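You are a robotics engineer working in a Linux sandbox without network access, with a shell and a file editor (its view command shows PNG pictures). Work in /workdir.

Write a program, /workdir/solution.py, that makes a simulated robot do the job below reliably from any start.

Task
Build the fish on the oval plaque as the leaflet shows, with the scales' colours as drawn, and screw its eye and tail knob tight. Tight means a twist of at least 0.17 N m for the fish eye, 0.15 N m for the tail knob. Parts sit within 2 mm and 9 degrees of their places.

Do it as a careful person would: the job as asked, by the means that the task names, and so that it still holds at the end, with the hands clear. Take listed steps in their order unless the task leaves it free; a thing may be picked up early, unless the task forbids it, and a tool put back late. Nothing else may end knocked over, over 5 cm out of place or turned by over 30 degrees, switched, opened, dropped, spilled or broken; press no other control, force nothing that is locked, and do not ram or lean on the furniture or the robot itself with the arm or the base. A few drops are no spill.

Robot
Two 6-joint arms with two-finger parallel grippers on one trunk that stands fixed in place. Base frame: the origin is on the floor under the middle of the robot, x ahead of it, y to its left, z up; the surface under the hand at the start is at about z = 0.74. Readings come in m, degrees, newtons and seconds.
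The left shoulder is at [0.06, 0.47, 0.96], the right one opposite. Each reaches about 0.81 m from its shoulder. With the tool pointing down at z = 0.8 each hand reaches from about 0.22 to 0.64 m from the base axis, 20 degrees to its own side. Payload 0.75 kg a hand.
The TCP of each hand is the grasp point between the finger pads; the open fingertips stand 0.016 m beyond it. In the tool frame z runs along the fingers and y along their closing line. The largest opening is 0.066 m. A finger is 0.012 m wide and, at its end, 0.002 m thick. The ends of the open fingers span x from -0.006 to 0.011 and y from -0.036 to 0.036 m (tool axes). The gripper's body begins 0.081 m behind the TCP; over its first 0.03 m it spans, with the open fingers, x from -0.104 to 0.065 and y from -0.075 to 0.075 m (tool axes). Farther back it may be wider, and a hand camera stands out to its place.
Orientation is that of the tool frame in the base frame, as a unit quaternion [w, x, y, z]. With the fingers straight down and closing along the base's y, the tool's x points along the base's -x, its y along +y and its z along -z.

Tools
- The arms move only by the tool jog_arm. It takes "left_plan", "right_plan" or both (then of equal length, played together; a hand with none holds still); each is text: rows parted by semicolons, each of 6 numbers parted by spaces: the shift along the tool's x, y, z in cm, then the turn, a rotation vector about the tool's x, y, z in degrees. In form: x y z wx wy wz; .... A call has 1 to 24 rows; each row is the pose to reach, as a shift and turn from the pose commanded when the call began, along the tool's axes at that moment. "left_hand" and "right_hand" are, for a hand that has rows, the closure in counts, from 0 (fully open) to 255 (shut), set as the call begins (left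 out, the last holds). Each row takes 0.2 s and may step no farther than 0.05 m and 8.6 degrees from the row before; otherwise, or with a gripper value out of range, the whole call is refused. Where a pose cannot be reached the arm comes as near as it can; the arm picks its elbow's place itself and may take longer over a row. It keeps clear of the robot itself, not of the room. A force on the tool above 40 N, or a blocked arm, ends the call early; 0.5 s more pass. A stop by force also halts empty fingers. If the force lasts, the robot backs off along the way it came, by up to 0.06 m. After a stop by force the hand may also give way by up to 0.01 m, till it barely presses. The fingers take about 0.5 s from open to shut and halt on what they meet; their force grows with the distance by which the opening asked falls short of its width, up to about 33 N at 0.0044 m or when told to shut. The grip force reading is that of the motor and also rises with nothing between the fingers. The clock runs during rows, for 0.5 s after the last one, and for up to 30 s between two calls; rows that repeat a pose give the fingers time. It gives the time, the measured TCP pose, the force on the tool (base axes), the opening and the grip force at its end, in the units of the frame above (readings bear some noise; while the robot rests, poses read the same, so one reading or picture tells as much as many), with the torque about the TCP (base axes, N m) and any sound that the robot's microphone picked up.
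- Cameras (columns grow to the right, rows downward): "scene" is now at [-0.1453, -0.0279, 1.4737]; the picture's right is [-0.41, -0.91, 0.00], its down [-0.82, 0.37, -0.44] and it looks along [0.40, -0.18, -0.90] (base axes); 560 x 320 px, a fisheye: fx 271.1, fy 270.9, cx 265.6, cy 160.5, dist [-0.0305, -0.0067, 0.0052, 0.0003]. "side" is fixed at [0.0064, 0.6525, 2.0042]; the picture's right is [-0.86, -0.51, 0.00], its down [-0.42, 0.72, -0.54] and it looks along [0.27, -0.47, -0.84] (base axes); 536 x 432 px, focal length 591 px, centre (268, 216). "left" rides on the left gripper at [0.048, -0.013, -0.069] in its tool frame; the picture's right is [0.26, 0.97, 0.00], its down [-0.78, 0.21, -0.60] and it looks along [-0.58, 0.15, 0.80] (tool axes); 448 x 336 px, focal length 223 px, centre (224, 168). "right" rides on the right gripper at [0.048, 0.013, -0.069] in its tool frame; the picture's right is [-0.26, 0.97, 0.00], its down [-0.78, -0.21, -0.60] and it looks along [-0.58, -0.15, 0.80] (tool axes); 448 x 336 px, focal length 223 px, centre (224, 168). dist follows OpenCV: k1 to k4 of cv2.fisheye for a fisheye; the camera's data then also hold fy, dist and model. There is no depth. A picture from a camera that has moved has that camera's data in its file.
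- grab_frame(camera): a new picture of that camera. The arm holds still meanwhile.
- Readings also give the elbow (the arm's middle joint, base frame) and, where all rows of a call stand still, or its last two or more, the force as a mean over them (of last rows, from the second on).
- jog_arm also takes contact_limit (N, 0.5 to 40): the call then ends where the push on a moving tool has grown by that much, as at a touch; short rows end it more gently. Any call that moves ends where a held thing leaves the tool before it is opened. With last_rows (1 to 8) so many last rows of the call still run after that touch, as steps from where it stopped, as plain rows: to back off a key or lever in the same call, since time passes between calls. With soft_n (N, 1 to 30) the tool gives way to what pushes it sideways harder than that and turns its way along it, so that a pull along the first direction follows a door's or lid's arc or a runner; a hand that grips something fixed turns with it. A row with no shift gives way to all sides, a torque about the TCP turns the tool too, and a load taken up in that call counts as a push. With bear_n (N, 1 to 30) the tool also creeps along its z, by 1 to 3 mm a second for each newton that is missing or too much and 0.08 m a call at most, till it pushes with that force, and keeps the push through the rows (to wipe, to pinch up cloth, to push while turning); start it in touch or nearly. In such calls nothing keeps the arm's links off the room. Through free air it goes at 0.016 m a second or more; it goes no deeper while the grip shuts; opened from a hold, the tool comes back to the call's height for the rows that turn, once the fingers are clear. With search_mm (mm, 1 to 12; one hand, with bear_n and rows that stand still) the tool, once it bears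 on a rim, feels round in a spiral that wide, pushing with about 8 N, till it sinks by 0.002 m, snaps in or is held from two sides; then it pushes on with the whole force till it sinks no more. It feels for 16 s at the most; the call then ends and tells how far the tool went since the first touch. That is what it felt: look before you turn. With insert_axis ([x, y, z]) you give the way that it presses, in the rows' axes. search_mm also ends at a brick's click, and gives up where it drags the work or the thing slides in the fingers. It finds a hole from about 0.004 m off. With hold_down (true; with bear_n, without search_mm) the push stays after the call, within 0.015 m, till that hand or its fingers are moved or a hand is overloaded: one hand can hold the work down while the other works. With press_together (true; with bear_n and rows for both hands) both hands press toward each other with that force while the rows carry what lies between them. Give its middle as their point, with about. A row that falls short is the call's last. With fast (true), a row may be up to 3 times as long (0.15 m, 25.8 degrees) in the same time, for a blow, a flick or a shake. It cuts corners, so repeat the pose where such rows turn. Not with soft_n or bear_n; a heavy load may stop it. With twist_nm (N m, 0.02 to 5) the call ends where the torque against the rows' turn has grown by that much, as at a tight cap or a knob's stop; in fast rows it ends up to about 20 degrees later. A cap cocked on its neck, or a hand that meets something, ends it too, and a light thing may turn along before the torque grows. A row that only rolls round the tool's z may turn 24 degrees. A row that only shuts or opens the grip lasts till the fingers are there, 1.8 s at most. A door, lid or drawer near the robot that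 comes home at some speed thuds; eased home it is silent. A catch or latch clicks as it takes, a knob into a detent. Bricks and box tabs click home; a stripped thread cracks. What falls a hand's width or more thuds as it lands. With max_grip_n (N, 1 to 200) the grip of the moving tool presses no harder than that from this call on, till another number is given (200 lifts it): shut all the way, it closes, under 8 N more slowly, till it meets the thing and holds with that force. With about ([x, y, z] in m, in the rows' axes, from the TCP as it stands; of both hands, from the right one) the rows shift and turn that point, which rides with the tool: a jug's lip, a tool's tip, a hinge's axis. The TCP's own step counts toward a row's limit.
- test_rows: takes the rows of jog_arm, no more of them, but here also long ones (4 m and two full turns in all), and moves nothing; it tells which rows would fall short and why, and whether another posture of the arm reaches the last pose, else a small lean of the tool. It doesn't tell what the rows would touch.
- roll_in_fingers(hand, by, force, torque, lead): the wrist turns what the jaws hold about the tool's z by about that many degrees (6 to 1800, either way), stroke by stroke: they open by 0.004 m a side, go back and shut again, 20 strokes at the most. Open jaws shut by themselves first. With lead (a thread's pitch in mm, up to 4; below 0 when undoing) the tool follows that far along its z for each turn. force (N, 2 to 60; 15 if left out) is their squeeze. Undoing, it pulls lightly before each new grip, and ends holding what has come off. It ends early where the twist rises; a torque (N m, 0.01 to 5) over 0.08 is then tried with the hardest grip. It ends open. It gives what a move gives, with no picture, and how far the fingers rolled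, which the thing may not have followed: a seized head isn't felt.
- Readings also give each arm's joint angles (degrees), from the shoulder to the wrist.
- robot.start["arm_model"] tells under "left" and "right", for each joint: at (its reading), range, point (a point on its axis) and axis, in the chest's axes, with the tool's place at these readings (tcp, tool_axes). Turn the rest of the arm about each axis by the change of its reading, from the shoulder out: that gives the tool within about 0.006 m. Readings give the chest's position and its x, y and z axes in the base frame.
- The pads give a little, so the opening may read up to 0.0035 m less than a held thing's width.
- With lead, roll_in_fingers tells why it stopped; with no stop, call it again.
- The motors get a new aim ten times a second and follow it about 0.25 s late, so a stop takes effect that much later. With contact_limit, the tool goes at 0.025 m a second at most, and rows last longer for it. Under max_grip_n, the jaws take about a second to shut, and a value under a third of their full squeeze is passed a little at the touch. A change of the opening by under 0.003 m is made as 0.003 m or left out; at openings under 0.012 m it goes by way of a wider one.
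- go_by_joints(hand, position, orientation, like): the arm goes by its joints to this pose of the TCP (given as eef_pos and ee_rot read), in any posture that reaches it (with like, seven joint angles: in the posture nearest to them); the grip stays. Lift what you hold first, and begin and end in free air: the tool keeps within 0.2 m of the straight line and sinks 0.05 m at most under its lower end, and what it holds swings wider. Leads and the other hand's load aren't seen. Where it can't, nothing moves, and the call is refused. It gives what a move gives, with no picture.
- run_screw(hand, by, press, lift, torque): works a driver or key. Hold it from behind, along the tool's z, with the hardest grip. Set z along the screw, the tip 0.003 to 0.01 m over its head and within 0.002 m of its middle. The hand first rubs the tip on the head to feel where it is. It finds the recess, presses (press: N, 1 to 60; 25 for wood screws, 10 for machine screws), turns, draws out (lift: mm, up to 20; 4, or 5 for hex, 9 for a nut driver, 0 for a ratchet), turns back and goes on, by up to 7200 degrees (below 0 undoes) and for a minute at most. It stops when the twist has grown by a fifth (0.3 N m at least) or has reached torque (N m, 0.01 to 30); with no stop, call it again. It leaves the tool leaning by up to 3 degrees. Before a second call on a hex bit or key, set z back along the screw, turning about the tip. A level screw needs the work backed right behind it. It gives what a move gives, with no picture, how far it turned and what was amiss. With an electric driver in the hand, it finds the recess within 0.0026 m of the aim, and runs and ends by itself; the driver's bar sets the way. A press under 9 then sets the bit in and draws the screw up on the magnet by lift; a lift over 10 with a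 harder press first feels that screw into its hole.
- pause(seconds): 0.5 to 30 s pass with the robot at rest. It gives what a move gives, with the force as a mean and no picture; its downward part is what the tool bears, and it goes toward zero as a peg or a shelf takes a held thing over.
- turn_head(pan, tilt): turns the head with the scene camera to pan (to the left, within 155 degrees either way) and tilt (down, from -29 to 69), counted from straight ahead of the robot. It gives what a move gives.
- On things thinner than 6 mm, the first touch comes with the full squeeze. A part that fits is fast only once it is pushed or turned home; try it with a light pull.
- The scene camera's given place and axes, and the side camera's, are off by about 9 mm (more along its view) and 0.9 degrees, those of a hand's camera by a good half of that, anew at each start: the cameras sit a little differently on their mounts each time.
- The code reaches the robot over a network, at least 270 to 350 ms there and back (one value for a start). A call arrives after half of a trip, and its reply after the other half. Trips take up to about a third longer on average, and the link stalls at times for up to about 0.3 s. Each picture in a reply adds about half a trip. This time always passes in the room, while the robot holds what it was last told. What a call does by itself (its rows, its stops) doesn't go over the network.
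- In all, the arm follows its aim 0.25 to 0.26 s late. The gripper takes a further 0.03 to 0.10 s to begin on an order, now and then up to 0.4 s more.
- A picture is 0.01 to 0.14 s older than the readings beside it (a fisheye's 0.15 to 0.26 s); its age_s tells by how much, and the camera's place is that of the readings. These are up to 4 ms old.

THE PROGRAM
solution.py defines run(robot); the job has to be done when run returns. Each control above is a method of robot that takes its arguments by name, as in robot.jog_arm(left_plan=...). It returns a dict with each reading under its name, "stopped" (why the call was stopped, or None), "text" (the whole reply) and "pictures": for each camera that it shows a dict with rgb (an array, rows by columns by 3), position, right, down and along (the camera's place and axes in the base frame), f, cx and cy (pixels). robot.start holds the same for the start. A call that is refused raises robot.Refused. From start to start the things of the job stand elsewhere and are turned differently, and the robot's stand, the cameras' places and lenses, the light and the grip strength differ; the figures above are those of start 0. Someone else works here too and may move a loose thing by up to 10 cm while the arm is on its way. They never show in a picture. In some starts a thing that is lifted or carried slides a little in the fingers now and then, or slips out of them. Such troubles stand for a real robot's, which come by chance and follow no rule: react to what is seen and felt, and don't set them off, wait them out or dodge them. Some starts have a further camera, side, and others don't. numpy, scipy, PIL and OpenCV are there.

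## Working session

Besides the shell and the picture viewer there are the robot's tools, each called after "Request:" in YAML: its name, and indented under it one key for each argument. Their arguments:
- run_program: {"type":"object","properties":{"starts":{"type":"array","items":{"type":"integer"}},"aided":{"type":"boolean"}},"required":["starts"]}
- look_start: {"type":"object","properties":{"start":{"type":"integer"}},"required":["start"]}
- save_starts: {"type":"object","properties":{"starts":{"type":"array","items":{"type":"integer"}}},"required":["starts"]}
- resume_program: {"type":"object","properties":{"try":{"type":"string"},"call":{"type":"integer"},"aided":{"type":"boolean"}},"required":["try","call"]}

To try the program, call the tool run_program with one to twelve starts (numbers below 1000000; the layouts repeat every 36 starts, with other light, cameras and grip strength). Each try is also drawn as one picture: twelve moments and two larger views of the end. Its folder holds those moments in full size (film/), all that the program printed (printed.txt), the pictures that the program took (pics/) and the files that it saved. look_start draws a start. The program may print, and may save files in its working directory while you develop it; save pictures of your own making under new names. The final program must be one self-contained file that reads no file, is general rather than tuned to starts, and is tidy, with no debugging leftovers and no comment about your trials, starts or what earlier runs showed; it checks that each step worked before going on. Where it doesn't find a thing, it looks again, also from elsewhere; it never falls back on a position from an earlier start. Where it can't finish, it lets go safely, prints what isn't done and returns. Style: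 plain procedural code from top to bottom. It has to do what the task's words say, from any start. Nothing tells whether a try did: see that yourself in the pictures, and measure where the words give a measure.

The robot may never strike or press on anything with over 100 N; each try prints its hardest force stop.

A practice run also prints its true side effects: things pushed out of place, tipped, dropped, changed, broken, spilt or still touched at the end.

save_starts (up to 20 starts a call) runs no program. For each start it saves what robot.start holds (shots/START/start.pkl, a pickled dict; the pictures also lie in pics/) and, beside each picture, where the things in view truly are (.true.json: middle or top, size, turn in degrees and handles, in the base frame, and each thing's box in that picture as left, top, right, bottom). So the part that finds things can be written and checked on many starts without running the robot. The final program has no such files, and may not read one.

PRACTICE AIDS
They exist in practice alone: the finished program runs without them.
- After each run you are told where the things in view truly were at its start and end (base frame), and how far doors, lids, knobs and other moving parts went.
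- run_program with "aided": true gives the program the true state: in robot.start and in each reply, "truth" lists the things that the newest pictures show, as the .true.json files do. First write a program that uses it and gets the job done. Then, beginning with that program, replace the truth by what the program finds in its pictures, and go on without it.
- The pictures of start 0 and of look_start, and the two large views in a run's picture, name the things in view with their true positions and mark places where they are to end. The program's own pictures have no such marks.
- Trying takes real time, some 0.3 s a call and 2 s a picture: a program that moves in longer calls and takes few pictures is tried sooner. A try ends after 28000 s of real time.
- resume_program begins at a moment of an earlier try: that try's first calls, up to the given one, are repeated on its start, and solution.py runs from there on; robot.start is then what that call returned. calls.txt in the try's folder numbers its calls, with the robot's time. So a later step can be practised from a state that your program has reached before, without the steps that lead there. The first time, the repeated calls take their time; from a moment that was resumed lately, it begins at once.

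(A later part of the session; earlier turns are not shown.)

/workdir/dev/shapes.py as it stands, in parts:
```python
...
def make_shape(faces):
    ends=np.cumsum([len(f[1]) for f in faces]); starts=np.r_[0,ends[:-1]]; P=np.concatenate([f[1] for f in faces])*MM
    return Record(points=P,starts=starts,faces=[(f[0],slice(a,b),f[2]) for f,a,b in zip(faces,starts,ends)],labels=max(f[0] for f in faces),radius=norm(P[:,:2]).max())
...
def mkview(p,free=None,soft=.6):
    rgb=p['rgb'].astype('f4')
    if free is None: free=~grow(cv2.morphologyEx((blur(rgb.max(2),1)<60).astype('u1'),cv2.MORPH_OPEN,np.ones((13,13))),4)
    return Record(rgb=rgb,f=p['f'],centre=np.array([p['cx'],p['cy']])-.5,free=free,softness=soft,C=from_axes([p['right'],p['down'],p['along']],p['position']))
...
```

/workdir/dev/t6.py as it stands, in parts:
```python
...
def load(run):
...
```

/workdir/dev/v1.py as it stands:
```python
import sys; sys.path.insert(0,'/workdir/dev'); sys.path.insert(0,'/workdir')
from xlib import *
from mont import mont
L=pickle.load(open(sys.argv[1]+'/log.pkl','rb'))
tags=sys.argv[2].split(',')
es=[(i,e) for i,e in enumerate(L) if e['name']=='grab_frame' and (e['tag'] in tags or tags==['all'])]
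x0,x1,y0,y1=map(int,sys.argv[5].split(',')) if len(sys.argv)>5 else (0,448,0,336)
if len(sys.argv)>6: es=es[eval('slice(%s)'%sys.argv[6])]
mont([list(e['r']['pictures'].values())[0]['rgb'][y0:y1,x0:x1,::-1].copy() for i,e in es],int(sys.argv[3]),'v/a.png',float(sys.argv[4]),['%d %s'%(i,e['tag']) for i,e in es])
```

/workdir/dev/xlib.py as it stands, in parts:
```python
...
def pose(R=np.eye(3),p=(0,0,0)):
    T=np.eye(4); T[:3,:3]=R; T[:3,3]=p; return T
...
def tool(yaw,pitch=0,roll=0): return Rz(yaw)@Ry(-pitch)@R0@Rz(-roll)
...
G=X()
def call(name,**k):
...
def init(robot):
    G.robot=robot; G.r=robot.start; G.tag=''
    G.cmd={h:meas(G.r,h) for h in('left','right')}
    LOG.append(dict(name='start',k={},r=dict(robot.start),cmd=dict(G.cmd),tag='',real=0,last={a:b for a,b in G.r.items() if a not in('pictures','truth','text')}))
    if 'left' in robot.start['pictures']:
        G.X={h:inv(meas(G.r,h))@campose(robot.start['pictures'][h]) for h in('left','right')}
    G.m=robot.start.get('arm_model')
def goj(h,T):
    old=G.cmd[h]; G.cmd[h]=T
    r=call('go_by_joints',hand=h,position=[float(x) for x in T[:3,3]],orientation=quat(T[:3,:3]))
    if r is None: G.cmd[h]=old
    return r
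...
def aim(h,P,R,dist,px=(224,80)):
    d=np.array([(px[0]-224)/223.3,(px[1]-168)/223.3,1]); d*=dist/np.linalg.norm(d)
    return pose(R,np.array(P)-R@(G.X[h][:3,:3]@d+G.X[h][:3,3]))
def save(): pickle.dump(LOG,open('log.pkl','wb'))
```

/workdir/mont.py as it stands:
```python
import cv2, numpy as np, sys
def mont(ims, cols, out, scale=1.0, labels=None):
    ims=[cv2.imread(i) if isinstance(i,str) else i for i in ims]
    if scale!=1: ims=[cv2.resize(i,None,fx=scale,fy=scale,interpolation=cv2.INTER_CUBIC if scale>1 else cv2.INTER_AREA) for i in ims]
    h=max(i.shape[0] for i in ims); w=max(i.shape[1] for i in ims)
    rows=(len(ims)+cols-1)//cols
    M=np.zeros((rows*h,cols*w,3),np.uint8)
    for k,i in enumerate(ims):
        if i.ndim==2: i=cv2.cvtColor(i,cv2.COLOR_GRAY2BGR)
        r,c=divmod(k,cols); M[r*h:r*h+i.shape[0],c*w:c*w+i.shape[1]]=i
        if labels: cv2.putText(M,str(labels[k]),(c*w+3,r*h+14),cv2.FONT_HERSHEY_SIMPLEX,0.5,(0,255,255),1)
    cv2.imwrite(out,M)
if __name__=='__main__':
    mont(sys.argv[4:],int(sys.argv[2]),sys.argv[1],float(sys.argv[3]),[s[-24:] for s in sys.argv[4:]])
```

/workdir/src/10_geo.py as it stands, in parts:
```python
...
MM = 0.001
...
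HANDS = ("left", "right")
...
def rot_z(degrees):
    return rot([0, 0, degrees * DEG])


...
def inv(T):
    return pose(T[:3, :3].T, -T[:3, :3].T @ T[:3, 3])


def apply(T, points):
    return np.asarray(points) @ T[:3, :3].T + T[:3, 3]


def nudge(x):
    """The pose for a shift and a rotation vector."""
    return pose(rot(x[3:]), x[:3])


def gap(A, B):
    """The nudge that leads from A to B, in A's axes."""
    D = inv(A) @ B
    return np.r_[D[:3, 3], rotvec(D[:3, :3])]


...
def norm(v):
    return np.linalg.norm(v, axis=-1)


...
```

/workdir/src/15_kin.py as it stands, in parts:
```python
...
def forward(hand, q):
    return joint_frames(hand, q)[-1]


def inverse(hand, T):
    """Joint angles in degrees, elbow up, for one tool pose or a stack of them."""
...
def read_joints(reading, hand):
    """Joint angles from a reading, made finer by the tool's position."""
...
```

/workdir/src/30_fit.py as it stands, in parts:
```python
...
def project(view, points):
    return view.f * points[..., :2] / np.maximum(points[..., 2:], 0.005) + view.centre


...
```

```bash
cd /workdir; cat > dev/e5.py <<'E'
def truthpos(r,name,near):
    c=[t for t in r['truth'] if name in t['name']]
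    return min(c,key=lambda t:np.hypot(t['centre'][0]-near[0],t['centre'][1]-near[1]))
def run(robot):
    init(robot)
    G.tag='survey'
    goj('left',pose(tool(0,0),[.33,.35,1.0]))
    for h,pts in(('right',[(.33,-.7,0,-15),(.45,-.65,0,-5),(.33,-.42,0,-20),(.45,-.35,0,-5),(.3,-.15,0,-20),(.43,-.15,10,0),(.33,-.42,0,-20)]),
                 ('left',[(.3,.38,0,-20),(.45,.38,0,-5),(.3,.15,0,-20),(.44,.15,0,-5),(.3,.15,-60,-10),(.42,.12,-45,5),(.33,.42,0,0)])):
        for x,y,a,p in pts:
            if goj(h,pose(tool(a,p),[x,y,.98])): r=call('grab_frame',camera=h)
    h='right'
    for name,d0 in(('tail',.19),('fin',.13),('scale',.12),('plaque',.2)):
        G.tag=name
        r=call('grab_frame',camera='scene')
        for dy,pitch,roll,dd in[(0,10,0,0),(0,10,0,-.01),(0,10,70,0),(0,10,140,0),(0,10,-70,0),(0,10,-140,0),(0,35,0,0.03),(60,30,0,0.03),(-60,30,0,0.03),(0,-15,0,0.01)]:
            try: P=truthpos(r,name,(.3,-.47))['centre']
            except Exception: pass
            if np.hypot(P[1]+.47,P[0]-.06)>.62: break
            a=np.degrees(np.arctan2(P[1]+.47,P[0]-0.06))
            T=aim(h,P,tool(a+dy,pitch,roll),d0+dd,(224,85))
            T[2,3]=max(T[2,3],0.80)
            if goj(h,T): r=call('grab_frame',camera=h)
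        goj(h,pose(tool(0,0),[.4,-.4,0.92]))
    save()
E
cat dev/xlib.py dev/e5.py > solution.py; python3 - <<'E'
import json,numpy as np
for s in range(36):
    t=json.load(open(f'/workdir/shots/{s}/pics/000_scene.true.json'))['things']
    d=lambda x:np.hypot(x['centre'][0]-.06,x['centre'][1]+.47)
    sc=min([x for x in t if 'scale' in x['name']],key=d)
    far=max(min(d(x),np.hypot(x['centre'][0]-.06,x['centre'][1]-.47)) for x in t)
    print(s,t[0]['centre'][:2],sc['name'][:5],sc['centre'][:2],round(d(sc),2),[round(d(x),2) for x in t if 'tail' in x['name']],round(far,2))
E
```

```text
0 [0.405, -0.175] white [0.593, -0.124] 0.64 [np.float64(0.59)] 0.69
1 [0.375, -0.248] white [0.265, 0.05] 0.56 [np.float64(0.48)] 0.62
2 [0.417, -0.209] teal  [0.233, -0.035] 0.47 [np.float64(0.41)] 0.66
3 [0.425, -0.148] red f [0.349, 0.131] 0.67 [np.float64(0.6)] 0.66
4 [0.394, -0.403] red f [0.223, -0.077] 0.43 [np.float64(0.46)] 0.67
5 [0.418, -0.151] red f [0.232, 0.148] 0.64 [np.float64(0.37)] 0.66
6 [0.375, -0.198] red f [0.21, 0.045] 0.54 [np.float64(0.44)] 0.66
7 [0.425, -0.148] red f [0.307, 0.073] 0.6 [np.float64(0.43)] 0.65
8 [0.398, -0.157] red f [0.244, 0.089] 0.59 [np.float64(0.44)] 0.64
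9 [0.345, -0.306] red f [0.312, -0.029] 0.51 [np.float64(0.51)] 0.65
10 [0.422, -0.157] red f [0.36, 0.064] 0.61 [np.float64(0.48)] 0.68
11 [0.38, -0.209] white [0.572, -0.241] 0.56 [np.float64(0.6)] 0.72
12 [0.356, -0.102] red f [0.578, -0.173] 0.6 [np.float64(0.41)] 0.65
13 [0.388, -0.27] white [0.346, -0.037] 0.52 [np.float64(0.41)] 0.63
14 [0.333, -0.124] white [0.226, 0.101] 0.59 [np.float64(0.4)] 0.63
15 [0.388, -0.159] teal  [0.591, -0.178] 0.61 [np.float64(0.43)] 0.68
16 [0.375, -0.298] red f [0.239, -0.087] 0.42 [np.float64(0.36)] 0.65
17 [0.418, -0.235] white [0.37, -0.014] 0.55 [np.float64(0.47)] 0.68
18 [0.362, -0.295] red f [0.231, -0.048] 0.46 [np.float64(0.4)] 0.65
19 [0.366, -0.332] teal  [0.25, -0.082] 0.43 [np.float64(0.43)] 0.66
20 [0.421, -0.119] red f [0.442, 0.12] 0.7 [np.float64(0.49)] 0.7
21 [0.375, -0.298] red f [0.209, -0.152] 0.35 [np.float64(0.58)] 0.7
22 [0.375, -0.098] red f [0.545, -0.013] 0.67 [np.float64(0.43)] 0.67
23 [0.395, -0.254] teal  [0.326, -0.01] 0.53 [np.float64(0.46)] 0.71
24 [0.342, -0.361] red f [0.29, -0.052] 0.48 [np.float64(0.43)] 0.65
25 [0.375, -0.148] red f [0.333, 0.085] 0.62 [np.float64(0.47)] 0.56
26 [0.375, -0.298] white [0.3, -0.064] 0.47 [np.float64(0.42)] 0.67
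27 [0.375, -0.198] white [0.318, 0.067] 0.6 [np.float64(0.43)] 0.62
28 [0.331, -0.251] white [0.306, -0.033] 0.5 [np.float64(0.44)] 0.66
29 [0.375, -0.198] red f [0.312, 0.021] 0.55 [np.float64(0.4)] 0.69
30 [0.375, -0.198] red f [0.327, 0.026] 0.56 [np.float64(0.43)] 0.64
31 [0.338, -0.121] teal  [0.533, -0.066] 0.62 [np.float64(0.43)] 0.62
32 [0.375, -0.248] teal  [0.353, -0.034] 0.53 [np.float64(0.39)] 0.65
33 [0.418, -0.217] teal  [0.223, 0.023] 0.52 [np.float64(0.37)] 0.65
34 [0.425, -0.148] white [0.439, 0.067] 0.66 [np.float64(0.43)] 0.7
35 [0.425, -0.248] white [0.366, -0.029] 0.54 [np.float64(0.46)] 0.68
```

Request:
run_program:
  starts: [9,11,13,21,24,26]
  aided: true

```text
start 9: the program ran to its end; ended at 162 s after 116 calls; force stops 0; side effects: none; picture: runs/009_start9/film.png
truly, at the start (base frame, m): oval plaque middle [0.345, -0.306, 0.764], turned -92.0 degrees; fish tail middle [0.549, -0.597, 0.748], turned 129.0 degrees; fish fin middle [0.606, -0.772, 0.749], turned -97.0 degrees; fish fin middle [0.257, -0.733, 0.749], turned -47.0 degrees; teal fish scale middle [0.325, 0.036, 0.75], turned -174.0 degrees; red fish scale middle [0.38, 0.118, 0.751], turned -91.0 degrees; red fish scale middle [0.414, 0.209, 0.75], turned 89.0 degrees; white fish scale middle [0.555, -0.252, 0.75], turned 142.0 degrees; teal fish scale middle [0.392, -0.064, 0.75], turned -74.0 degrees; white fish scale middle [0.24, 0.079, 0.75], turned -97.0 degrees; teal fish scale middle [0.554, -0.05, 0.75], turned 22.0 degrees; red fish scale middle [0.542, 0.067, 0.75], turned -109.0 degrees; red fish scale middle [0.275, 0.186, 0.75], turned 42.0 degrees; teal fish scale middle [0.401, 0.041, 0.75], turned 112.0 degrees; red fish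 scale middle [0.312, -0.029, 0.751], turned -76.0 degrees; white fish scale middle [0.612, 0.145, 0.75], turned 109.0 degrees
truly, at the end (base frame, m): oval plaque middle [0.345, -0.306, 0.764], turned -92.0 degrees; fish tail middle [0.549, -0.597, 0.748], turned 129.0 degrees; fish fin middle [0.606, -0.772, 0.749], turned -97.0 degrees; fish fin middle [0.257, -0.733, 0.749], turned -47.0 degrees; teal fish scale middle [0.325, 0.036, 0.75], turned -174.0 degrees; red fish scale middle [0.38, 0.118, 0.751], turned -91.0 degrees; red fish scale middle [0.414, 0.209, 0.75], turned 89.0 degrees; white fish scale middle [0.555, -0.252, 0.75], turned 142.0 degrees; teal fish scale middle [0.392, -0.064, 0.75], turned -74.0 degrees; white fish scale middle [0.24, 0.079, 0.75], turned -97.0 degrees; teal fish scale middle [0.554, -0.05, 0.75], turned 22.0 degrees; red fish scale middle [0.542, 0.067, 0.75], turned -109.0 degrees; red fish scale middle [0.275, 0.186, 0.75], turned 42.0 degrees; teal fish scale middle [0.401, 0.041, 0.75], turned 112.0 degrees; red fish scale middle [0.312, -0.029, 0.751], turned -76.0 degrees; white fish scale middle [0.612, 0.145, 0.75], turned 109.0 degrees
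REFUSED go_by_joints it found no way there; nothing moved

start 11: the program ran to its end; ended at 156 s after 115 calls; force stops 0; side effects: none; picture: runs/009_start11/film.png
truly, at the start (base frame, m): oval plaque middle [0.38, -0.209, 0.764], turned -96.0 degrees; fish tail middle [0.631, -0.652, 0.748], turned 78.0 degrees; fish fin middle [0.492, -0.657, 0.749], turned -138.0 degrees; fish fin middle [0.385, -0.667, 0.749], turned 97.0 degrees; teal fish scale middle [0.51, 0.101, 0.75], turned 40.0 degrees; red fish scale middle [0.618, 0.3, 0.75], turned 157.0 degrees; red fish scale middle [0.695, 0.133, 0.75], turned 97.0 degrees; white fish scale middle [0.391, 0.025, 0.751], turned -116.0 degrees; teal fish scale middle [0.617, 0.06, 0.75], turned 62.0 degrees; white fish scale middle [0.572, -0.241, 0.75], turned -42.0 degrees; teal fish scale middle [0.31, 0.214, 0.75], turned -46.0 degrees; red fish scale middle [0.282, 0.103, 0.75], turned -58.0 degrees; red fish scale middle [0.432, 0.285, 0.75], turned -74.0 degrees; teal fish scale middle [0.419, 0.094, 0.75], turned 102.0 degrees; red fish scale middle [0.514, 0.196, 0.75], turned 133.0 degrees; white fish scale middle [0.426, 0.177, 0.75], turned 84.0 degrees
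truly, at the end (base frame, m): oval plaque middle [0.38, -0.209, 0.764], turned -96.0 degrees; fish tail middle [0.631, -0.652, 0.748], turned 78.0 degrees; fish fin middle [0.492, -0.657, 0.749], turned -138.0 degrees; fish fin middle [0.385, -0.667, 0.749], turned 97.0 degrees; teal fish scale middle [0.51, 0.101, 0.75], turned 40.0 degrees; red fish scale middle [0.618, 0.3, 0.75], turned 157.0 degrees; red fish scale middle [0.695, 0.133, 0.75], turned 97.0 degrees; white fish scale middle [0.391, 0.025, 0.751], turned -116.0 degrees; teal fish scale middle [0.617, 0.06, 0.75], turned 62.0 degrees; white fish scale middle [0.579, -0.321, 0.751], turned -42.0 degrees; teal fish scale middle [0.31, 0.214, 0.75], turned -46.0 degrees; red fish scale middle [0.282, 0.103, 0.75], turned -58.0 degrees; red fish scale middle [0.432, 0.285, 0.75], turned -74.0 degrees; teal fish scale middle [0.419, 0.094, 0.75], turned 102.0 degrees; red fish scale middle [0.514, 0.196, 0.75], turned 133.0 degrees; white fish scale middle [0.426, 0.177, 0.75], turned 84.0 degrees
REFUSED go_by_joints it found no way there; nothing moved
REFUSED go_by_joints it found no way there; nothing moved

start 13: the program ran to its end; ended at 169 s after 117 calls; force stops 0; side effects: none; picture: runs/009_start13/film.png
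truly, at the start (base frame, m): oval plaque middle [0.388, -0.27, 0.764], turned -86.0 degrees; fish tail middle [0.465, -0.525, 0.748], turned -90.0 degrees; fish fin middle [0.412, -0.781, 0.749], turned 43.0 degrees; fish fin middle [0.413, -0.671, 0.749], turned 85.0 degrees; teal fish scale middle [0.317, 0.109, 0.75], turned 102.0 degrees; red fish scale middle [0.52, 0.036, 0.75], turned 9.0 degrees; red fish scale middle [0.236, 0.138, 0.751], turned -130.0 degrees; white fish scale middle [0.219, 0.231, 0.75], turned -8.0 degrees; teal fish scale middle [0.483, 0.267, 0.75], turned -167.0 degrees; white fish scale middle [0.346, -0.037, 0.75], turned 48.0 degrees; teal fish scale middle [0.516, 0.101, 0.75], turned -108.0 degrees; red fish scale middle [0.211, 0.053, 0.751], turned -70.0 degrees; red fish scale middle [0.415, 0.175, 0.751], turned -52.0 degrees; teal fish scale middle [0.51, -0.033, 0.75], turned -31.0 degrees; red fish scale middle [0.437, 0.099, 0.75], turned 175.0 degrees; white fish scale middle [0.343, 0.188, 0.75], turned 108.0 degrees
truly, at the end (base frame, m): oval plaque middle [0.388, -0.27, 0.764], turned -86.0 degrees; fish tail middle [0.465, -0.525, 0.748], turned -90.0 degrees; fish fin middle [0.412, -0.781, 0.749], turned 43.0 degrees; fish fin middle [0.413, -0.671, 0.749], turned 85.0 degrees; teal fish scale middle [0.317, 0.109, 0.75], turned 102.0 degrees; red fish scale middle [0.52, 0.036, 0.75], turned 9.0 degrees; red fish scale middle [0.236, 0.138, 0.751], turned -130.0 degrees; white fish scale middle [0.219, 0.231, 0.75], turned -8.0 degrees; teal fish scale middle [0.483, 0.267, 0.75], turned -167.0 degrees; white fish scale middle [0.346, -0.037, 0.75], turned 48.0 degrees; teal fish scale middle [0.516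, 0.101, 0.75], turned -108.0 degrees; red fish scale middle [0.211, 0.053, 0.751], turned -70.0 degrees; red fish scale middle [0.415, 0.175, 0.751], turned -52.0 degrees; teal fish scale middle [0.51, -0.033, 0.75], turned -31.0 degrees; red fish scale middle [0.437, 0.099, 0.75], turned 175.0 degrees; white fish scale middle [0.343, 0.188, 0.75], turned 108.0 degrees

start 21: the program ran to its end; ended at 139 s after 108 calls; force stops 0; side effects: none; picture: runs/009_start21/film.png
truly, at the start (base frame, m): oval plaque middle [0.375, -0.298, 0.764], turned -90.0 degrees; fish tail middle [0.617, -0.621, 0.748], turned -91.0 degrees; fish fin middle [0.557, -0.826, 0.749], turned -71.0 degrees; fish fin middle [0.306, -0.735, 0.749], turned -17.0 degrees; teal fish scale middle [0.266, 0.034, 0.751], turned -50.0 degrees; red fish scale middle [0.536, -0.052, 0.75], turned 117.0 degrees; red fish scale middle [0.264, 0.153, 0.75], turned -4.0 degrees; white fish scale middle [0.389, -0.065, 0.75], turned 89.0 degrees; teal fish scale middle [0.556, 0.083, 0.75], turned 14.0 degrees; white fish scale middle [0.603, -0.022, 0.75], turned 1.0 degrees; teal fish scale middle [0.5, 0.18, 0.75], turned 81.0 degrees; red fish scale middle [0.233, -0.041, 0.75], turned -35.0 degrees; red fish scale middle [0.395, 0.061, 0.75], turned -48.0 degrees; teal fish scale middle [0.46, -0.018, 0.75], turned 156.0 degrees; red fish scale middle [0.209, -0.152, 0.751], turned -107.0 degrees; white fish scale middle [0.349, 0.127, 0.75], turned -4.0 degrees
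truly, at the end (base frame, m): oval plaque middle [0.375, -0.298, 0.764], turned -90.0 degrees; fish tail middle [0.617, -0.621, 0.748], turned -91.0 degrees; fish fin middle [0.557, -0.826, 0.749], turned -71.0 degrees; fish fin middle [0.306, -0.735, 0.749], turned -17.0 degrees; teal fish scale middle [0.266, 0.034, 0.751], turned -50.0 degrees; red fish scale middle [0.536, -0.052, 0.75], turned 117.0 degrees; red fish scale middle [0.264, 0.153, 0.75], turned -4.0 degrees; white fish scale middle [0.389, -0.065, 0.75], turned 89.0 degrees; teal fish scale middle [0.556, 0.083, 0.75], turned 14.0 degrees; white fish scale middle [0.603, -0.022, 0.75], turned 1.0 degrees; teal fish scale middle [0.5, 0.18, 0.75], turned 81.0 degrees; red fish scale middle [0.233, -0.041, 0.75], turned -35.0 degrees; red fish scale middle [0.395, 0.061, 0.75], turned -48.0 degrees; teal fish scale middle [0.46, -0.018, 0.75], turned 156.0 degrees; red fish scale middle [0.209, -0.152, 0.751], turned -107.0 degrees; white fish scale middle [0.349, 0.127, 0.75], turned -4.0 degrees
REFUSED go_by_joints it found no way there; nothing moved
REFUSED go_by_joints it found no way there; nothing moved
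REFUSED go_by_joints it found no way there; nothing moved
REFUSED go_by_joints it found no way there; nothing moved
REFUSED go_by_joints it found no way there; nothing moved
REFUSED go_by_joints it found no way there; nothing moved
REFUSED go_by_joints it found no way there; nothing moved
REFUSED go_by_joints it found no way there; nothing moved
REFUSED go_by_joints it found no way there; nothing moved

start 24: the program ran to its end; ended at 127 s after 97 calls; force stops 0; side effects: none; picture: runs/009_start24/film.png
truly, at the start (base frame, m): oval plaque middle [0.342, -0.361, 0.764], turned -92.0 degrees; fish tail middle [0.447, -0.647, 0.748], turned -79.0 degrees; fish fin middle [0.624, -0.784, 0.749], turned -70.0 degrees; fish fin middle [0.533, -0.879, 0.749], turned 72.0 degrees; teal fish scale middle [0.344, 0.169, 0.75], turned 78.0 degrees; red fish scale middle [0.266, 0.05, 0.75], turned 103.0 degrees; red fish scale middle [0.29, -0.052, 0.75], turned 142.0 degrees; white fish scale middle [0.429, -0.13, 0.75], turned -120.0 degrees; teal fish scale middle [0.602, -0.143, 0.75], turned -70.0 degrees; white fish scale middle [0.543, 0.03, 0.75], turned 87.0 degrees; teal fish scale middle [0.377, -0.041, 0.75], turned 47.0 degrees; red fish scale middle [0.459, 0.09, 0.75], turned 35.0 degrees; red fish scale middle [0.365, 0.029, 0.75], turned -171.0 degrees; teal fish scale middle [0.548, -0.398, 0.75], turned 112.0 degrees; red fish scale middle [0.358, 0.099, 0.75], turned 21.0 degrees; white fish scale middle [0.528, -0.162, 0.75], turned -105.0 degrees
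truly, at the end (base frame, m): oval plaque middle [0.342, -0.361, 0.764], turned -92.0 degrees; fish tail middle [0.447, -0.647, 0.748], turned -79.0 degrees; fish fin middle [0.624, -0.784, 0.749], turned -70.0 degrees; fish fin middle [0.533, -0.879, 0.749], turned 72.0 degrees; teal fish scale middle [0.344, 0.169, 0.75], turned 78.0 degrees; red fish scale middle [0.266, 0.05, 0.75], turned 103.0 degrees; red fish scale middle [0.29, -0.052, 0.75], turned 142.0 degrees; white fish scale middle [0.429, -0.13, 0.75], turned -120.0 degrees; teal fish scale middle [0.602, -0.143, 0.75], turned -70.0 degrees; white fish scale middle [0.543, 0.03, 0.75], turned 87.0 degrees; teal fish scale middle [0.377, -0.041, 0.75], turned 47.0 degrees; red fish scale middle [0.459, 0.09, 0.75], turned 35.0 degrees; red fish scale middle [0.365, 0.029, 0.75], turned -171.0 degrees; teal fish scale middle [0.548, -0.398, 0.75], turned 112.0 degrees; red fish scale middle [0.358, 0.099, 0.75], turned 21.0 degrees; white fish scale middle [0.528, -0.162, 0.75], turned -105.0 degrees

start 26: the program ran to its end; ended at 163 s after 117 calls; force stops 0; side effects: none; picture: runs/009_start26/film.png
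truly, at the start (base frame, m): oval plaque middle [0.375, -0.298, 0.764], turned -90.0 degrees; fish tail middle [0.333, -0.784, 0.748], turned 10.0 degrees; fish fin middle [0.448, -0.534, 0.749], turned 86.0 degrees; fish fin middle [0.536, -0.607, 0.749], turned 95.0 degrees; teal fish scale middle [0.336, 0.095, 0.75], turned -3.0 degrees; red fish scale middle [0.592, -0.061, 0.75], turned -113.0 degrees; red fish scale middle [0.213, 0.095, 0.751], turned -113.0 degrees; white fish scale middle [0.409, 0.063, 0.75], turned 65.0 degrees; teal fish scale middle [0.546, 0.031, 0.75], turned 80.0 degrees; white fish scale middle [0.407, 0.189, 0.75], turned 90.0 degrees; teal fish scale middle [0.433, -0.009, 0.75], turned -180.0 degrees; red fish scale middle [0.284, 0.25, 0.75], turned 135.0 degrees; red fish scale middle [0.489, 0.137, 0.75], turned -68.0 degrees; teal fish scale middle [0.446, -0.072, 0.751], turned -115.0 degrees; red fish scale middle [0.366, -0.084, 0.75], turned -7.0 degrees; white fish scale middle [0.3, -0.064, 0.75], turned 97.0 degrees
truly, at the end (base frame, m): oval plaque middle [0.375, -0.298, 0.764], turned -90.0 degrees; fish tail middle [0.333, -0.784, 0.748], turned 10.0 degrees; fish fin middle [0.448, -0.534, 0.749], turned 86.0 degrees; fish fin middle [0.536, -0.607, 0.749], turned 95.0 degrees; teal fish scale middle [0.336, 0.095, 0.75], turned -3.0 degrees; red fish scale middle [0.592, -0.061, 0.75], turned -113.0 degrees; red fish scale middle [0.213, 0.095, 0.751], turned -113.0 degrees; white fish scale middle [0.409, 0.063, 0.75], turned 65.0 degrees; teal fish scale middle [0.546, 0.031, 0.75], turned 80.0 degrees; white fish scale middle [0.407, 0.189, 0.75], turned 90.0 degrees; teal fish scale middle [0.433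, -0.009, 0.75], turned -180.0 degrees; red fish scale middle [0.284, 0.25, 0.75], turned 135.0 degrees; red fish scale middle [0.489, 0.137, 0.75], turned -68.0 degrees; teal fish scale middle [0.446, -0.072, 0.751], turned -115.0 degrees; red fish scale middle [0.366, -0.084, 0.75], turned -7.0 degrees; white fish scale middle [0.3, -0.064, 0.75], turned 97.0 degrees
```

```bash
cd /workdir; python3 dev/v1.py runs/009_start24 survey 4 0.9
```

```text
(no output)
```

View /workdir/v/a.png

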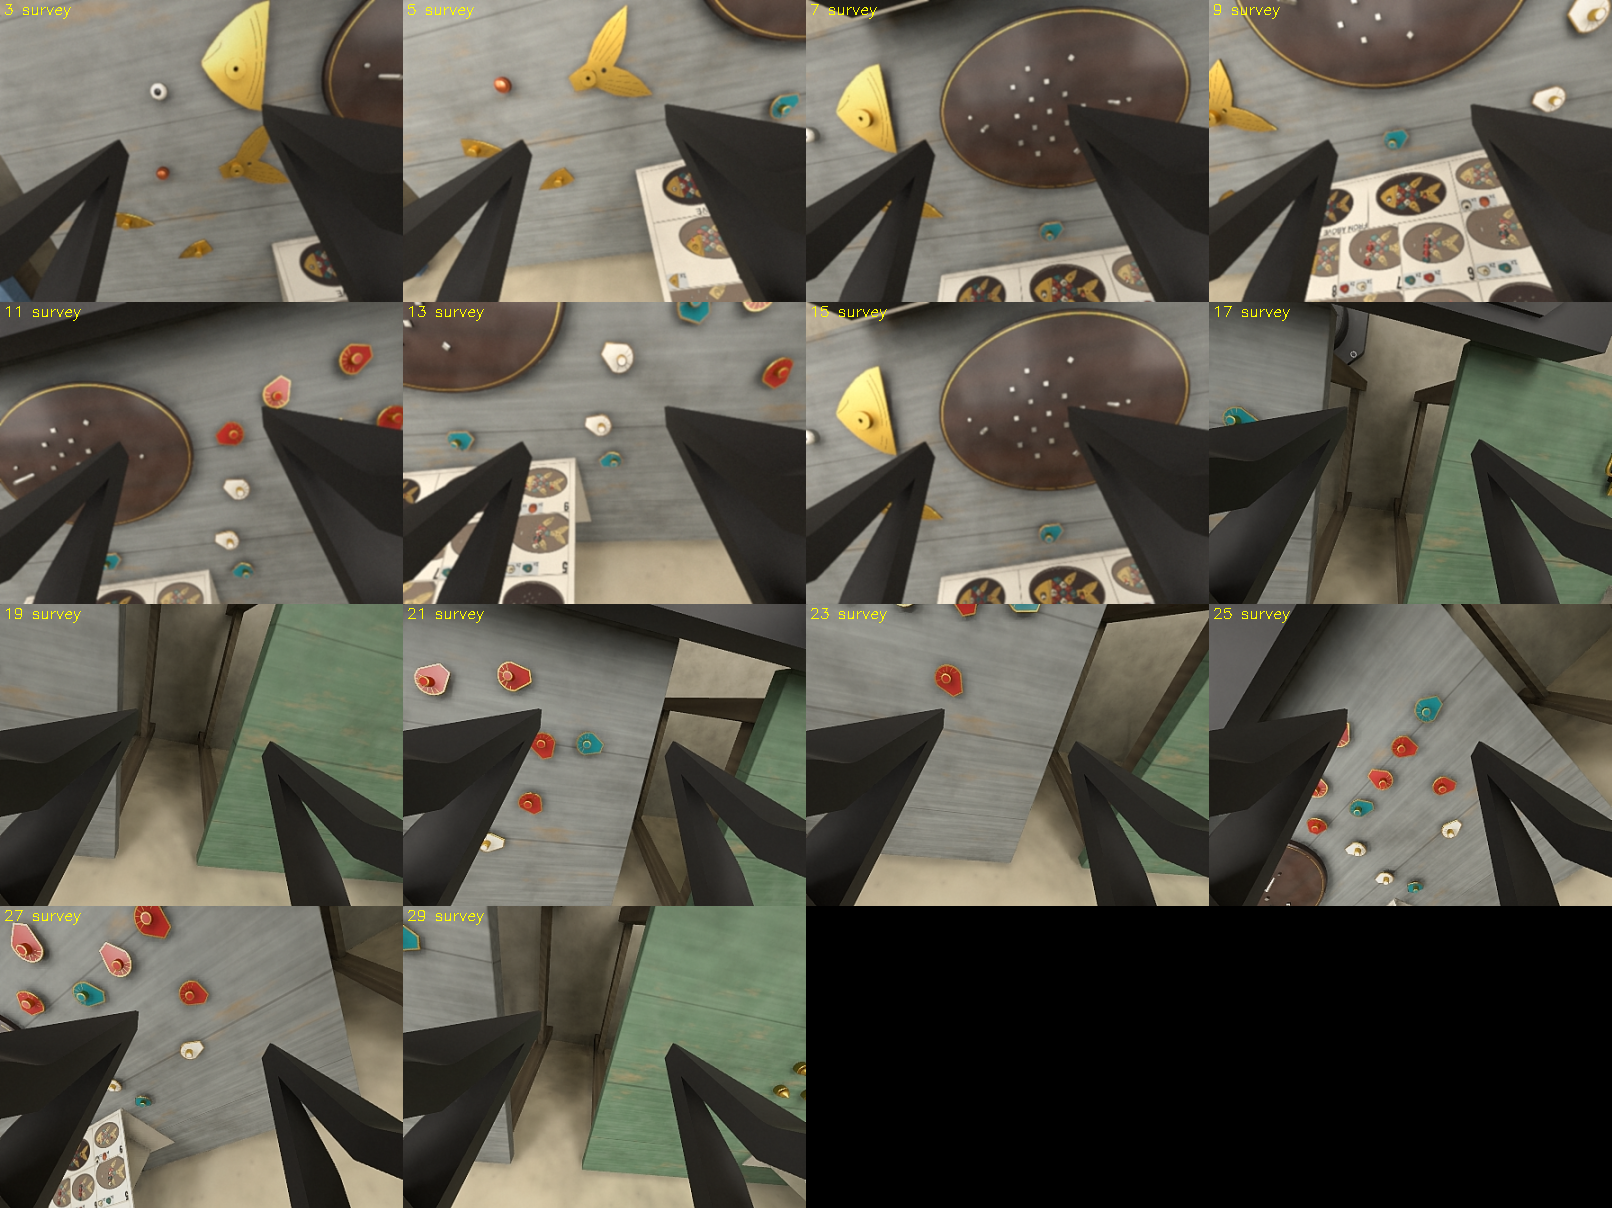

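```bash
cd /workdir; cat > dev/s2.py <<'E'
from shapes import *
def rect(v,O,z,ext,res):
    xs=np.arange(-ext,ext,res); X,Y=np.meshgrid(xs,-xs); u=project(v,apply(inv(v.C)@O,np.stack([X,Y,X*0+z],-1))).astype('f4')
    im=cv2.remap(v.rgb[...,::-1].copy(),u,None,cv2.INTER_CUBIC).clip(0,255).astype('u1')
    for k in np.arange(-.08,.081,.01):
        p=int(round((k+ext)/res)); c=(255,0,0) if abs(k)<1e-6 else (255,255,255)
        if 0<=p<len(im): im[p,::4]=c; im[::4,p]=c
    return im
L=pickle.load(open('runs/006_start0/log.pkl','rb'))
V=lambda L,i:mkview(L[i]['r']['pictures']['right'])
ims=[rect(V(L,7),pose(rot_z(-90),[.35,-.465,.74]),.014,.1,.00025),rect(V(L,81),pose(rot_z(-139),[.342,-.626,.74]),.005,.05,.000125)]
L=pickle.load(open('runs/009_start13/log.pkl','rb'))
es=[i for i,e in enumerate(L) if e['tag']=='tail' and 'right' in e['r']['pictures']]
ims+=[rect(V(L,es[k]),pose(rot_z(-90),[.465,-.525,.74]),.005,.08,.0002) for k in(1,-1)]
mont(ims,2,'v/a.png')
E
python3 dev/s2.py
```

```text
(no output)
```

View /workdir/v/a.png

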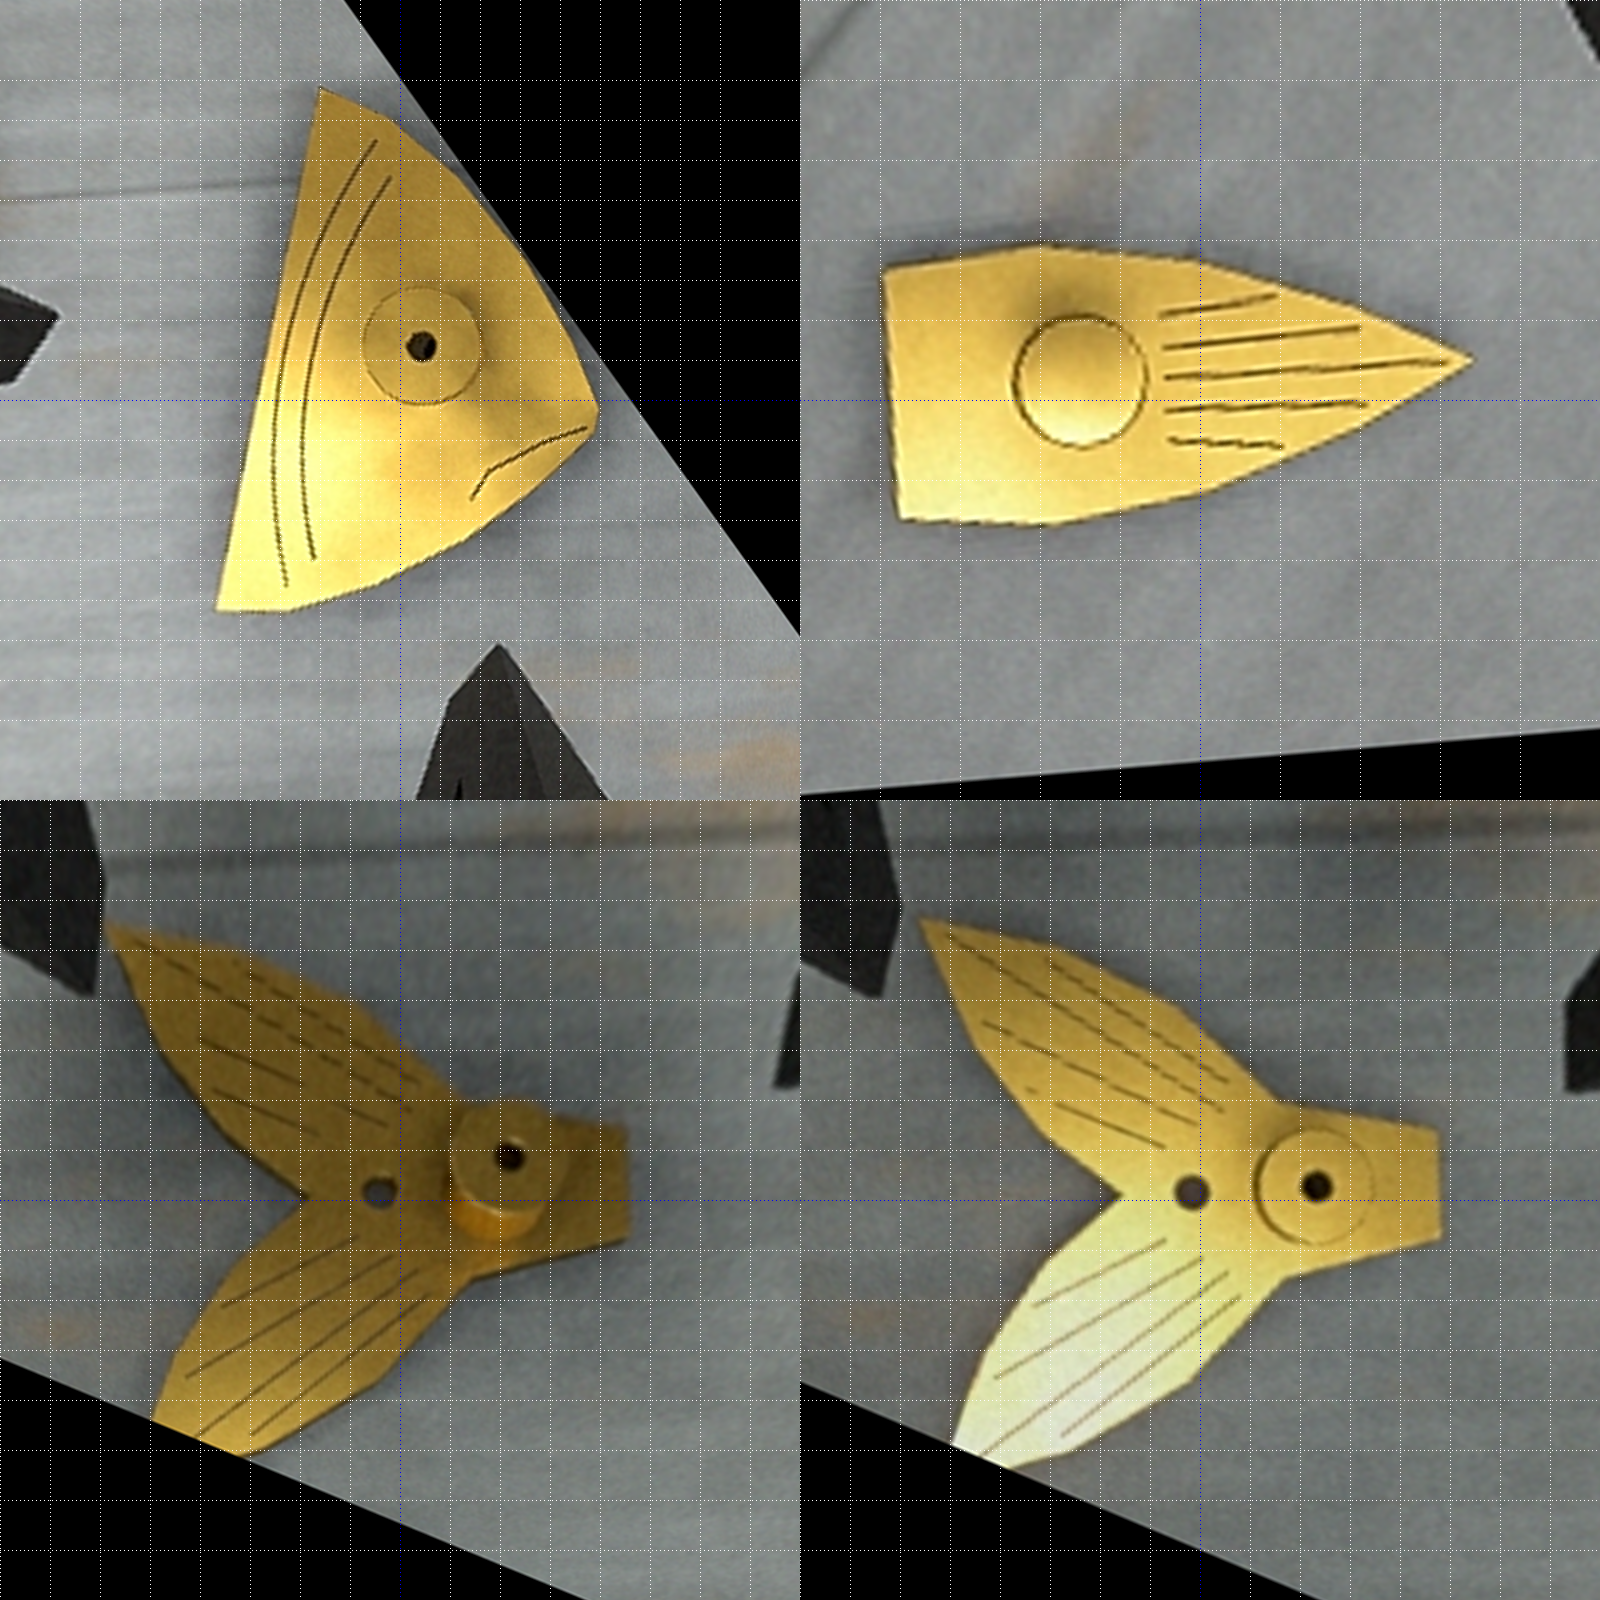

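```bash
cd /workdir; cat > src/30_fit.py <<'E'
# ---------------------------------------------------------------- fitting a shape to a picture

def project(view, points):
    return view.f * points[..., :2] / np.maximum(points[..., 2:], 0.01) + view.centre


def paint(view, shape, T, corner=0, size=None, zoom=1):
    """The shape's label at each pixel of a zoomed window of the view."""
    spots = np.round(((project(view, apply(T, shape.points)) - corner + 0.5) * zoom - 0.5) * 16).astype(np.int32)
    labels = np.zeros(view.rgb.shape[:2] if size is None else size[::-1], np.uint8)
    for label, span, hull in shape.faces:
        cv2.fillPoly(labels, [cv2.convexHull(spots[span]) if hull else spots[span]], label, 8, 4)
    return labels


def blur(image, sigma):
    return cv2.GaussianBlur(image, (0, 0), sigma).reshape(image.shape)


def grow(mask, pixels):
    disc = cv2.getStructuringElement(cv2.MORPH_ELLIPSE, (2 * pixels + 1, 2 * pixels + 1))
    return cv2.dilate(mask.astype(np.uint8), disc) > 0


def shrink(image, step):
    h, w = image.shape[0] // step, image.shape[1] // step
    return cv2.resize(image[:h * step, :w * step].astype(np.float32), (w, h), interpolation=cv2.INTER_AREA)


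def detail(window, image):
    """The fine structure of an image at the window's usable pixels."""
    masked = image * window.mask
    return (blur(masked, window.fine)[window.used] / window.fine_sum
            - blur(masked, 3 * window.fine)[window.used] / window.wide_sum)


def open_window(view, shape, T, step, fine, free):
    """The picture round the shape, shrunk by step and smoothed by fine; None if too little shows."""
    clear = shrink(free, step) > 0.9
    usable = clear & grow(paint(view, shape, T, 0, clear.shape[::-1], 1 / step), int(2 + 3 * fine))
    if usable.sum() < 60:
        return None
    x, y, w, h = cv2.boundingRect(usable.astype(np.uint8))
    used = np.nonzero(usable[y:y + h, x:x + w])
    mask = usable[y:y + h, x:x + w, None].astype(np.float32)
    window = Record(corner=np.array([x, y]) * step, size=np.array([w, h]), step=step, fine=fine, used=used,
                    mask=mask, fine_sum=blur(mask, fine)[used], wide_sum=blur(mask, 3 * fine)[used])
    window.seen = detail(window, shrink(view.rgb, step)[y:y + h, x:x + w])
    return window


def coverage(view, window, shape, T):
    """For each pixel of the window, the share that each label covers."""
    labels = paint(view, shape, T, window.corner, window.size * 4, 4 / window.step)
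    shares = [cv2.resize(cv2.compare(labels, label + 1, cv2.CMP_EQ), window.size, interpolation=cv2.INTER_AREA)
              for label in range(shape.labels)]
    return np.dstack(shares).astype(np.float32) / 255


def drawn(view, window, image):
    return detail(window, blur(image, view.softness / window.step))


def local_mean(window, values):
    image = np.zeros(window.mask.shape, np.float32)
    image[window.used] = values.sum(1, keepdims=True)
    side = 2 * int(8 * window.fine) + 1
    return cv2.blur(cv2.blur(image, (side, side)), (side, side))[window.used][:, None]


def tint(window, basis, weights):
    """The labels' colours and the local glare that explain the window best, and what they leave."""
    weighted = basis.T * weights
    colours = np.linalg.solve(weighted @ basis + 1e-2 * np.eye(len(weighted)), weighted @ window.seen)
    model = basis @ colours
    floor = 0.1 * (model ** 2).sum(1).mean() + 1e-6
    glare = (local_mean(window, model * window.seen) + floor) / (local_mean(window, model ** 2) + floor)
    glare = np.clip(glare, 0.3, 2.5)
    return colours.astype(np.float32), glare, window.seen - glare * model


def fit_shape(view, shape, T0, spread, levels, start=None, free=None):
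    """Moves the shape from its expected pose T0 in the camera's frame till it matches the picture.

    spread is the covariance of that pose. The result holds the pose, the share of the picture's
    detail that it explains and the information that the picture gives; None if it is out of view.
    """
    free = view.free if free is None else free
    x = np.zeros(6) if start is None else gap(T0, start)
    prior = np.linalg.inv(spread)
    for step, fine in levels:
        window = open_window(view, shape, T0 @ nudge(x), step, fine, free)
        if window is None:
            return None
        weights = np.ones(len(window.seen), np.float32)
        probes = step * fine * norm(T0[:3, 3]) / view.f * np.r_[1, 1, 1, np.ones(3) * 1.5 / shape.radius]
        for turn in range(8):
            basis = drawn(view, window, coverage(view, window, shape, T0 @ nudge(x)))
            colours, glare, left = tint(window, basis, weights)
            misfit = (left ** 2).sum(1)
            weights = 1 / (1 + misfit / (4 * misfit.mean() + 1e-6))
            if turn % 4 == 0:
                changes = [coverage(view, window, shape, T0 @ nudge(x + d))
                           - coverage(view, window, shape, T0 @ nudge(x - d)) for d in np.diag(probes)]
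                slopes = np.array([(glare * drawn(view, window, c @ colours)).ravel() for c in changes])
                slopes = slopes / (2 * probes[:, None])
            weighted = slopes * np.repeat(weights, 3) / (40 * fine ** 2 * (weights * misfit).mean() + 1e-6)
            information = weighted @ slopes.T
            change = np.linalg.solve(information + prior, weighted @ left.ravel() - prior @ x)
            x += change
            if np.abs(change / probes).max() < 0.1:
                break
    score = 1 - misfit.sum() / ((window.seen ** 2).sum() + 1e-6)
    return Record(T=T0 @ nudge(x), x=x, information=information, score=score, strain=x @ prior @ x)


E
cat > src/35_fingers.py <<'E'
# ---------------------------------------------------------------- the hand in its own camera

def finger_edges(width):
    """Points and directions along the straight edges of both fingertips, in the tool's frame."""
    front, rear = np.array([9.12, 0, 16.14]), np.array([-0.61, 0, 16.14])
    edges = [([15.31, 14.76, -13.86], front + [0, 2.16, 0], np.linspace(0, 0.93, 10)),
             (front, rear, np.linspace(0.2, 0.8, 6)),
             (rear, [-11.21, 2.87, -13.86], np.linspace(0.07, 1.3, 12))]
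    points, directions = [], []
    for side in (1, -1):
        for a, b, shares in edges:
            a, b = (np.array([a, b]) * MM + [0, width / 2, 0]) * [1, side, 1]
            points += [a + (b - a) * share for share in shares]
            directions += [(b - a) * side] * len(shares)
    return np.array(points), np.array(directions)


def fit_mount(views, nominal):
    """The camera's true pose on the hand, from the outline of the open fingers."""
    view = views[0]
    grey = np.percentile([blur(v.rgb.mean(2), 0.7) for v in views], 70, axis=0)
    points, directions = finger_edges(view.width)
    sigmas = np.repeat([0.003, 0.005], 3)
    x = np.zeros(6)
    for reach in (30, 20, 12, 8, 5, 3, 3, 2, 2, 2):
        T = inv(nominal @ nudge(x * sigmas))
        spots = project(view, apply(T, points))
        along = project(view, apply(T, points + directions * 1e-3)) - spots
        across = along[:, ::-1] * [-1, 1] / norm(along)[:, None]
        offsets = np.arange(-reach - 1, reach + 1.01, 0.125)
        probes = spots[:, None] + across[:, None] * offsets[:, None]
        profile = map_coordinates(np.minimum(grey, 70) if reach > 3 else grey, probes.T[::-1], mode="nearest").T
        rise = profile[:, 12:-4] - profile[:, 4:-12]
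        best = rise.argmax(1)
        good = (rise.max(1) > (3 if reach > 3 else 8)) & (best > 0) & (best < rise.shape[1] - 1)
        edge = spots + across * offsets[8:-8][best, None]
        for _ in range(3):
            tries = [inv(nominal @ nudge((x + d) * sigmas)) for d in np.r_[[np.zeros(6)], np.eye(6) * 1e-4]]
            errors = np.array([((project(view, apply(T, points)) - edge) * across).sum(1)[good] for T in tries])
            errors /= 0.15 * reach
            slopes = (errors[1:] - errors[0]) / 1e-4
            weighted = slopes / (1 + errors[0] ** 2)
            x -= np.linalg.solve(weighted @ slopes.T + np.eye(6), weighted @ errors[0] + x)
    return nominal @ nudge(x * sigmas)


def finger_mask(view, mount):
    """The pixels that the fingers hide."""
    blade = np.array([[9.2, 0, 16.2], [9.2, 2.2, 16.2], [-0.7, 0, 16.2], [-0.7, 2.2, 16.2],
                      [24, 0, -56], [24, 33, -56], [-26, 5, -56], [-26, 33, -56]])
    loop = np.array([[18, 17, -19.5], [18, 32, -19.5], [23, 45, -27], [23, 120, -35], [30, 120, -65],
                     [30, 2, -65], [-90, 2, -65], [-90, 120, -65], [-20, 17, -19.5]])
    faces = [(1, (piece + [0, view.width / MM / 2, 0]) * [1, side, 1], True)
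             for side in (1, -1) for piece in (blade, loop)]
    return grow(paint(view, make_shape(faces), inv(mount)), 3)


E
cat >> dev/shapes.py <<'E'
exec(open('/workdir/src/15_kin.py').read()); exec(open('/workdir/src/35_fingers.py').read())
def load(run):
    L=pickle.load(open('/workdir/runs/'+run+'/log.pkl','rb')); out=[]
    for h in HANDS:
        p=L[0]['r']['pictures'][h]; X=inv(forward(h,read_joints(L[0]['r'],h)))@mkview(p).C; vs=[]
        for i,e in enumerate(L):
            if h in e['r'].get('pictures',{}):
                v=mkview(e['r']['pictures'][h],free=0); v.width=e['last'][h+'_width']; v.tag=e['tag']; v.i=i; v.hand=h; v.q=inverse(h,v.C@inv(X)); v.truth=e['r'].get('truth'); v.run=run
                if e['last'][h+'_joint angles'][5]>0: vs.append(v)
        M=fit_mount([v for v in vs if v.width>.065],X)
        for v in vs: v.mount=M; v.free=~finger_mask(v,M); v.C=forward(h,v.q)@M
        out+=vs
    return out
E
cat > dev/s3.py <<'E'
from shapes import *
ims=[]
for v in [v for v in load('006_start0') if v.tag=='fingers']+[v for r in('009_start24','009_start9','009_start11') for v in load(r) if v.i in(5,23)]:
    im=(v.rgb[...,::-1]*1.5).clip(0,255).astype('u1'); im[grow(v.free,1)&~v.free]=(255,0,255); ims.append(im)
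mont(ims,4,'v/a.png',.85)
E
python3 dev/s3.py
```

```text
(no output)
```

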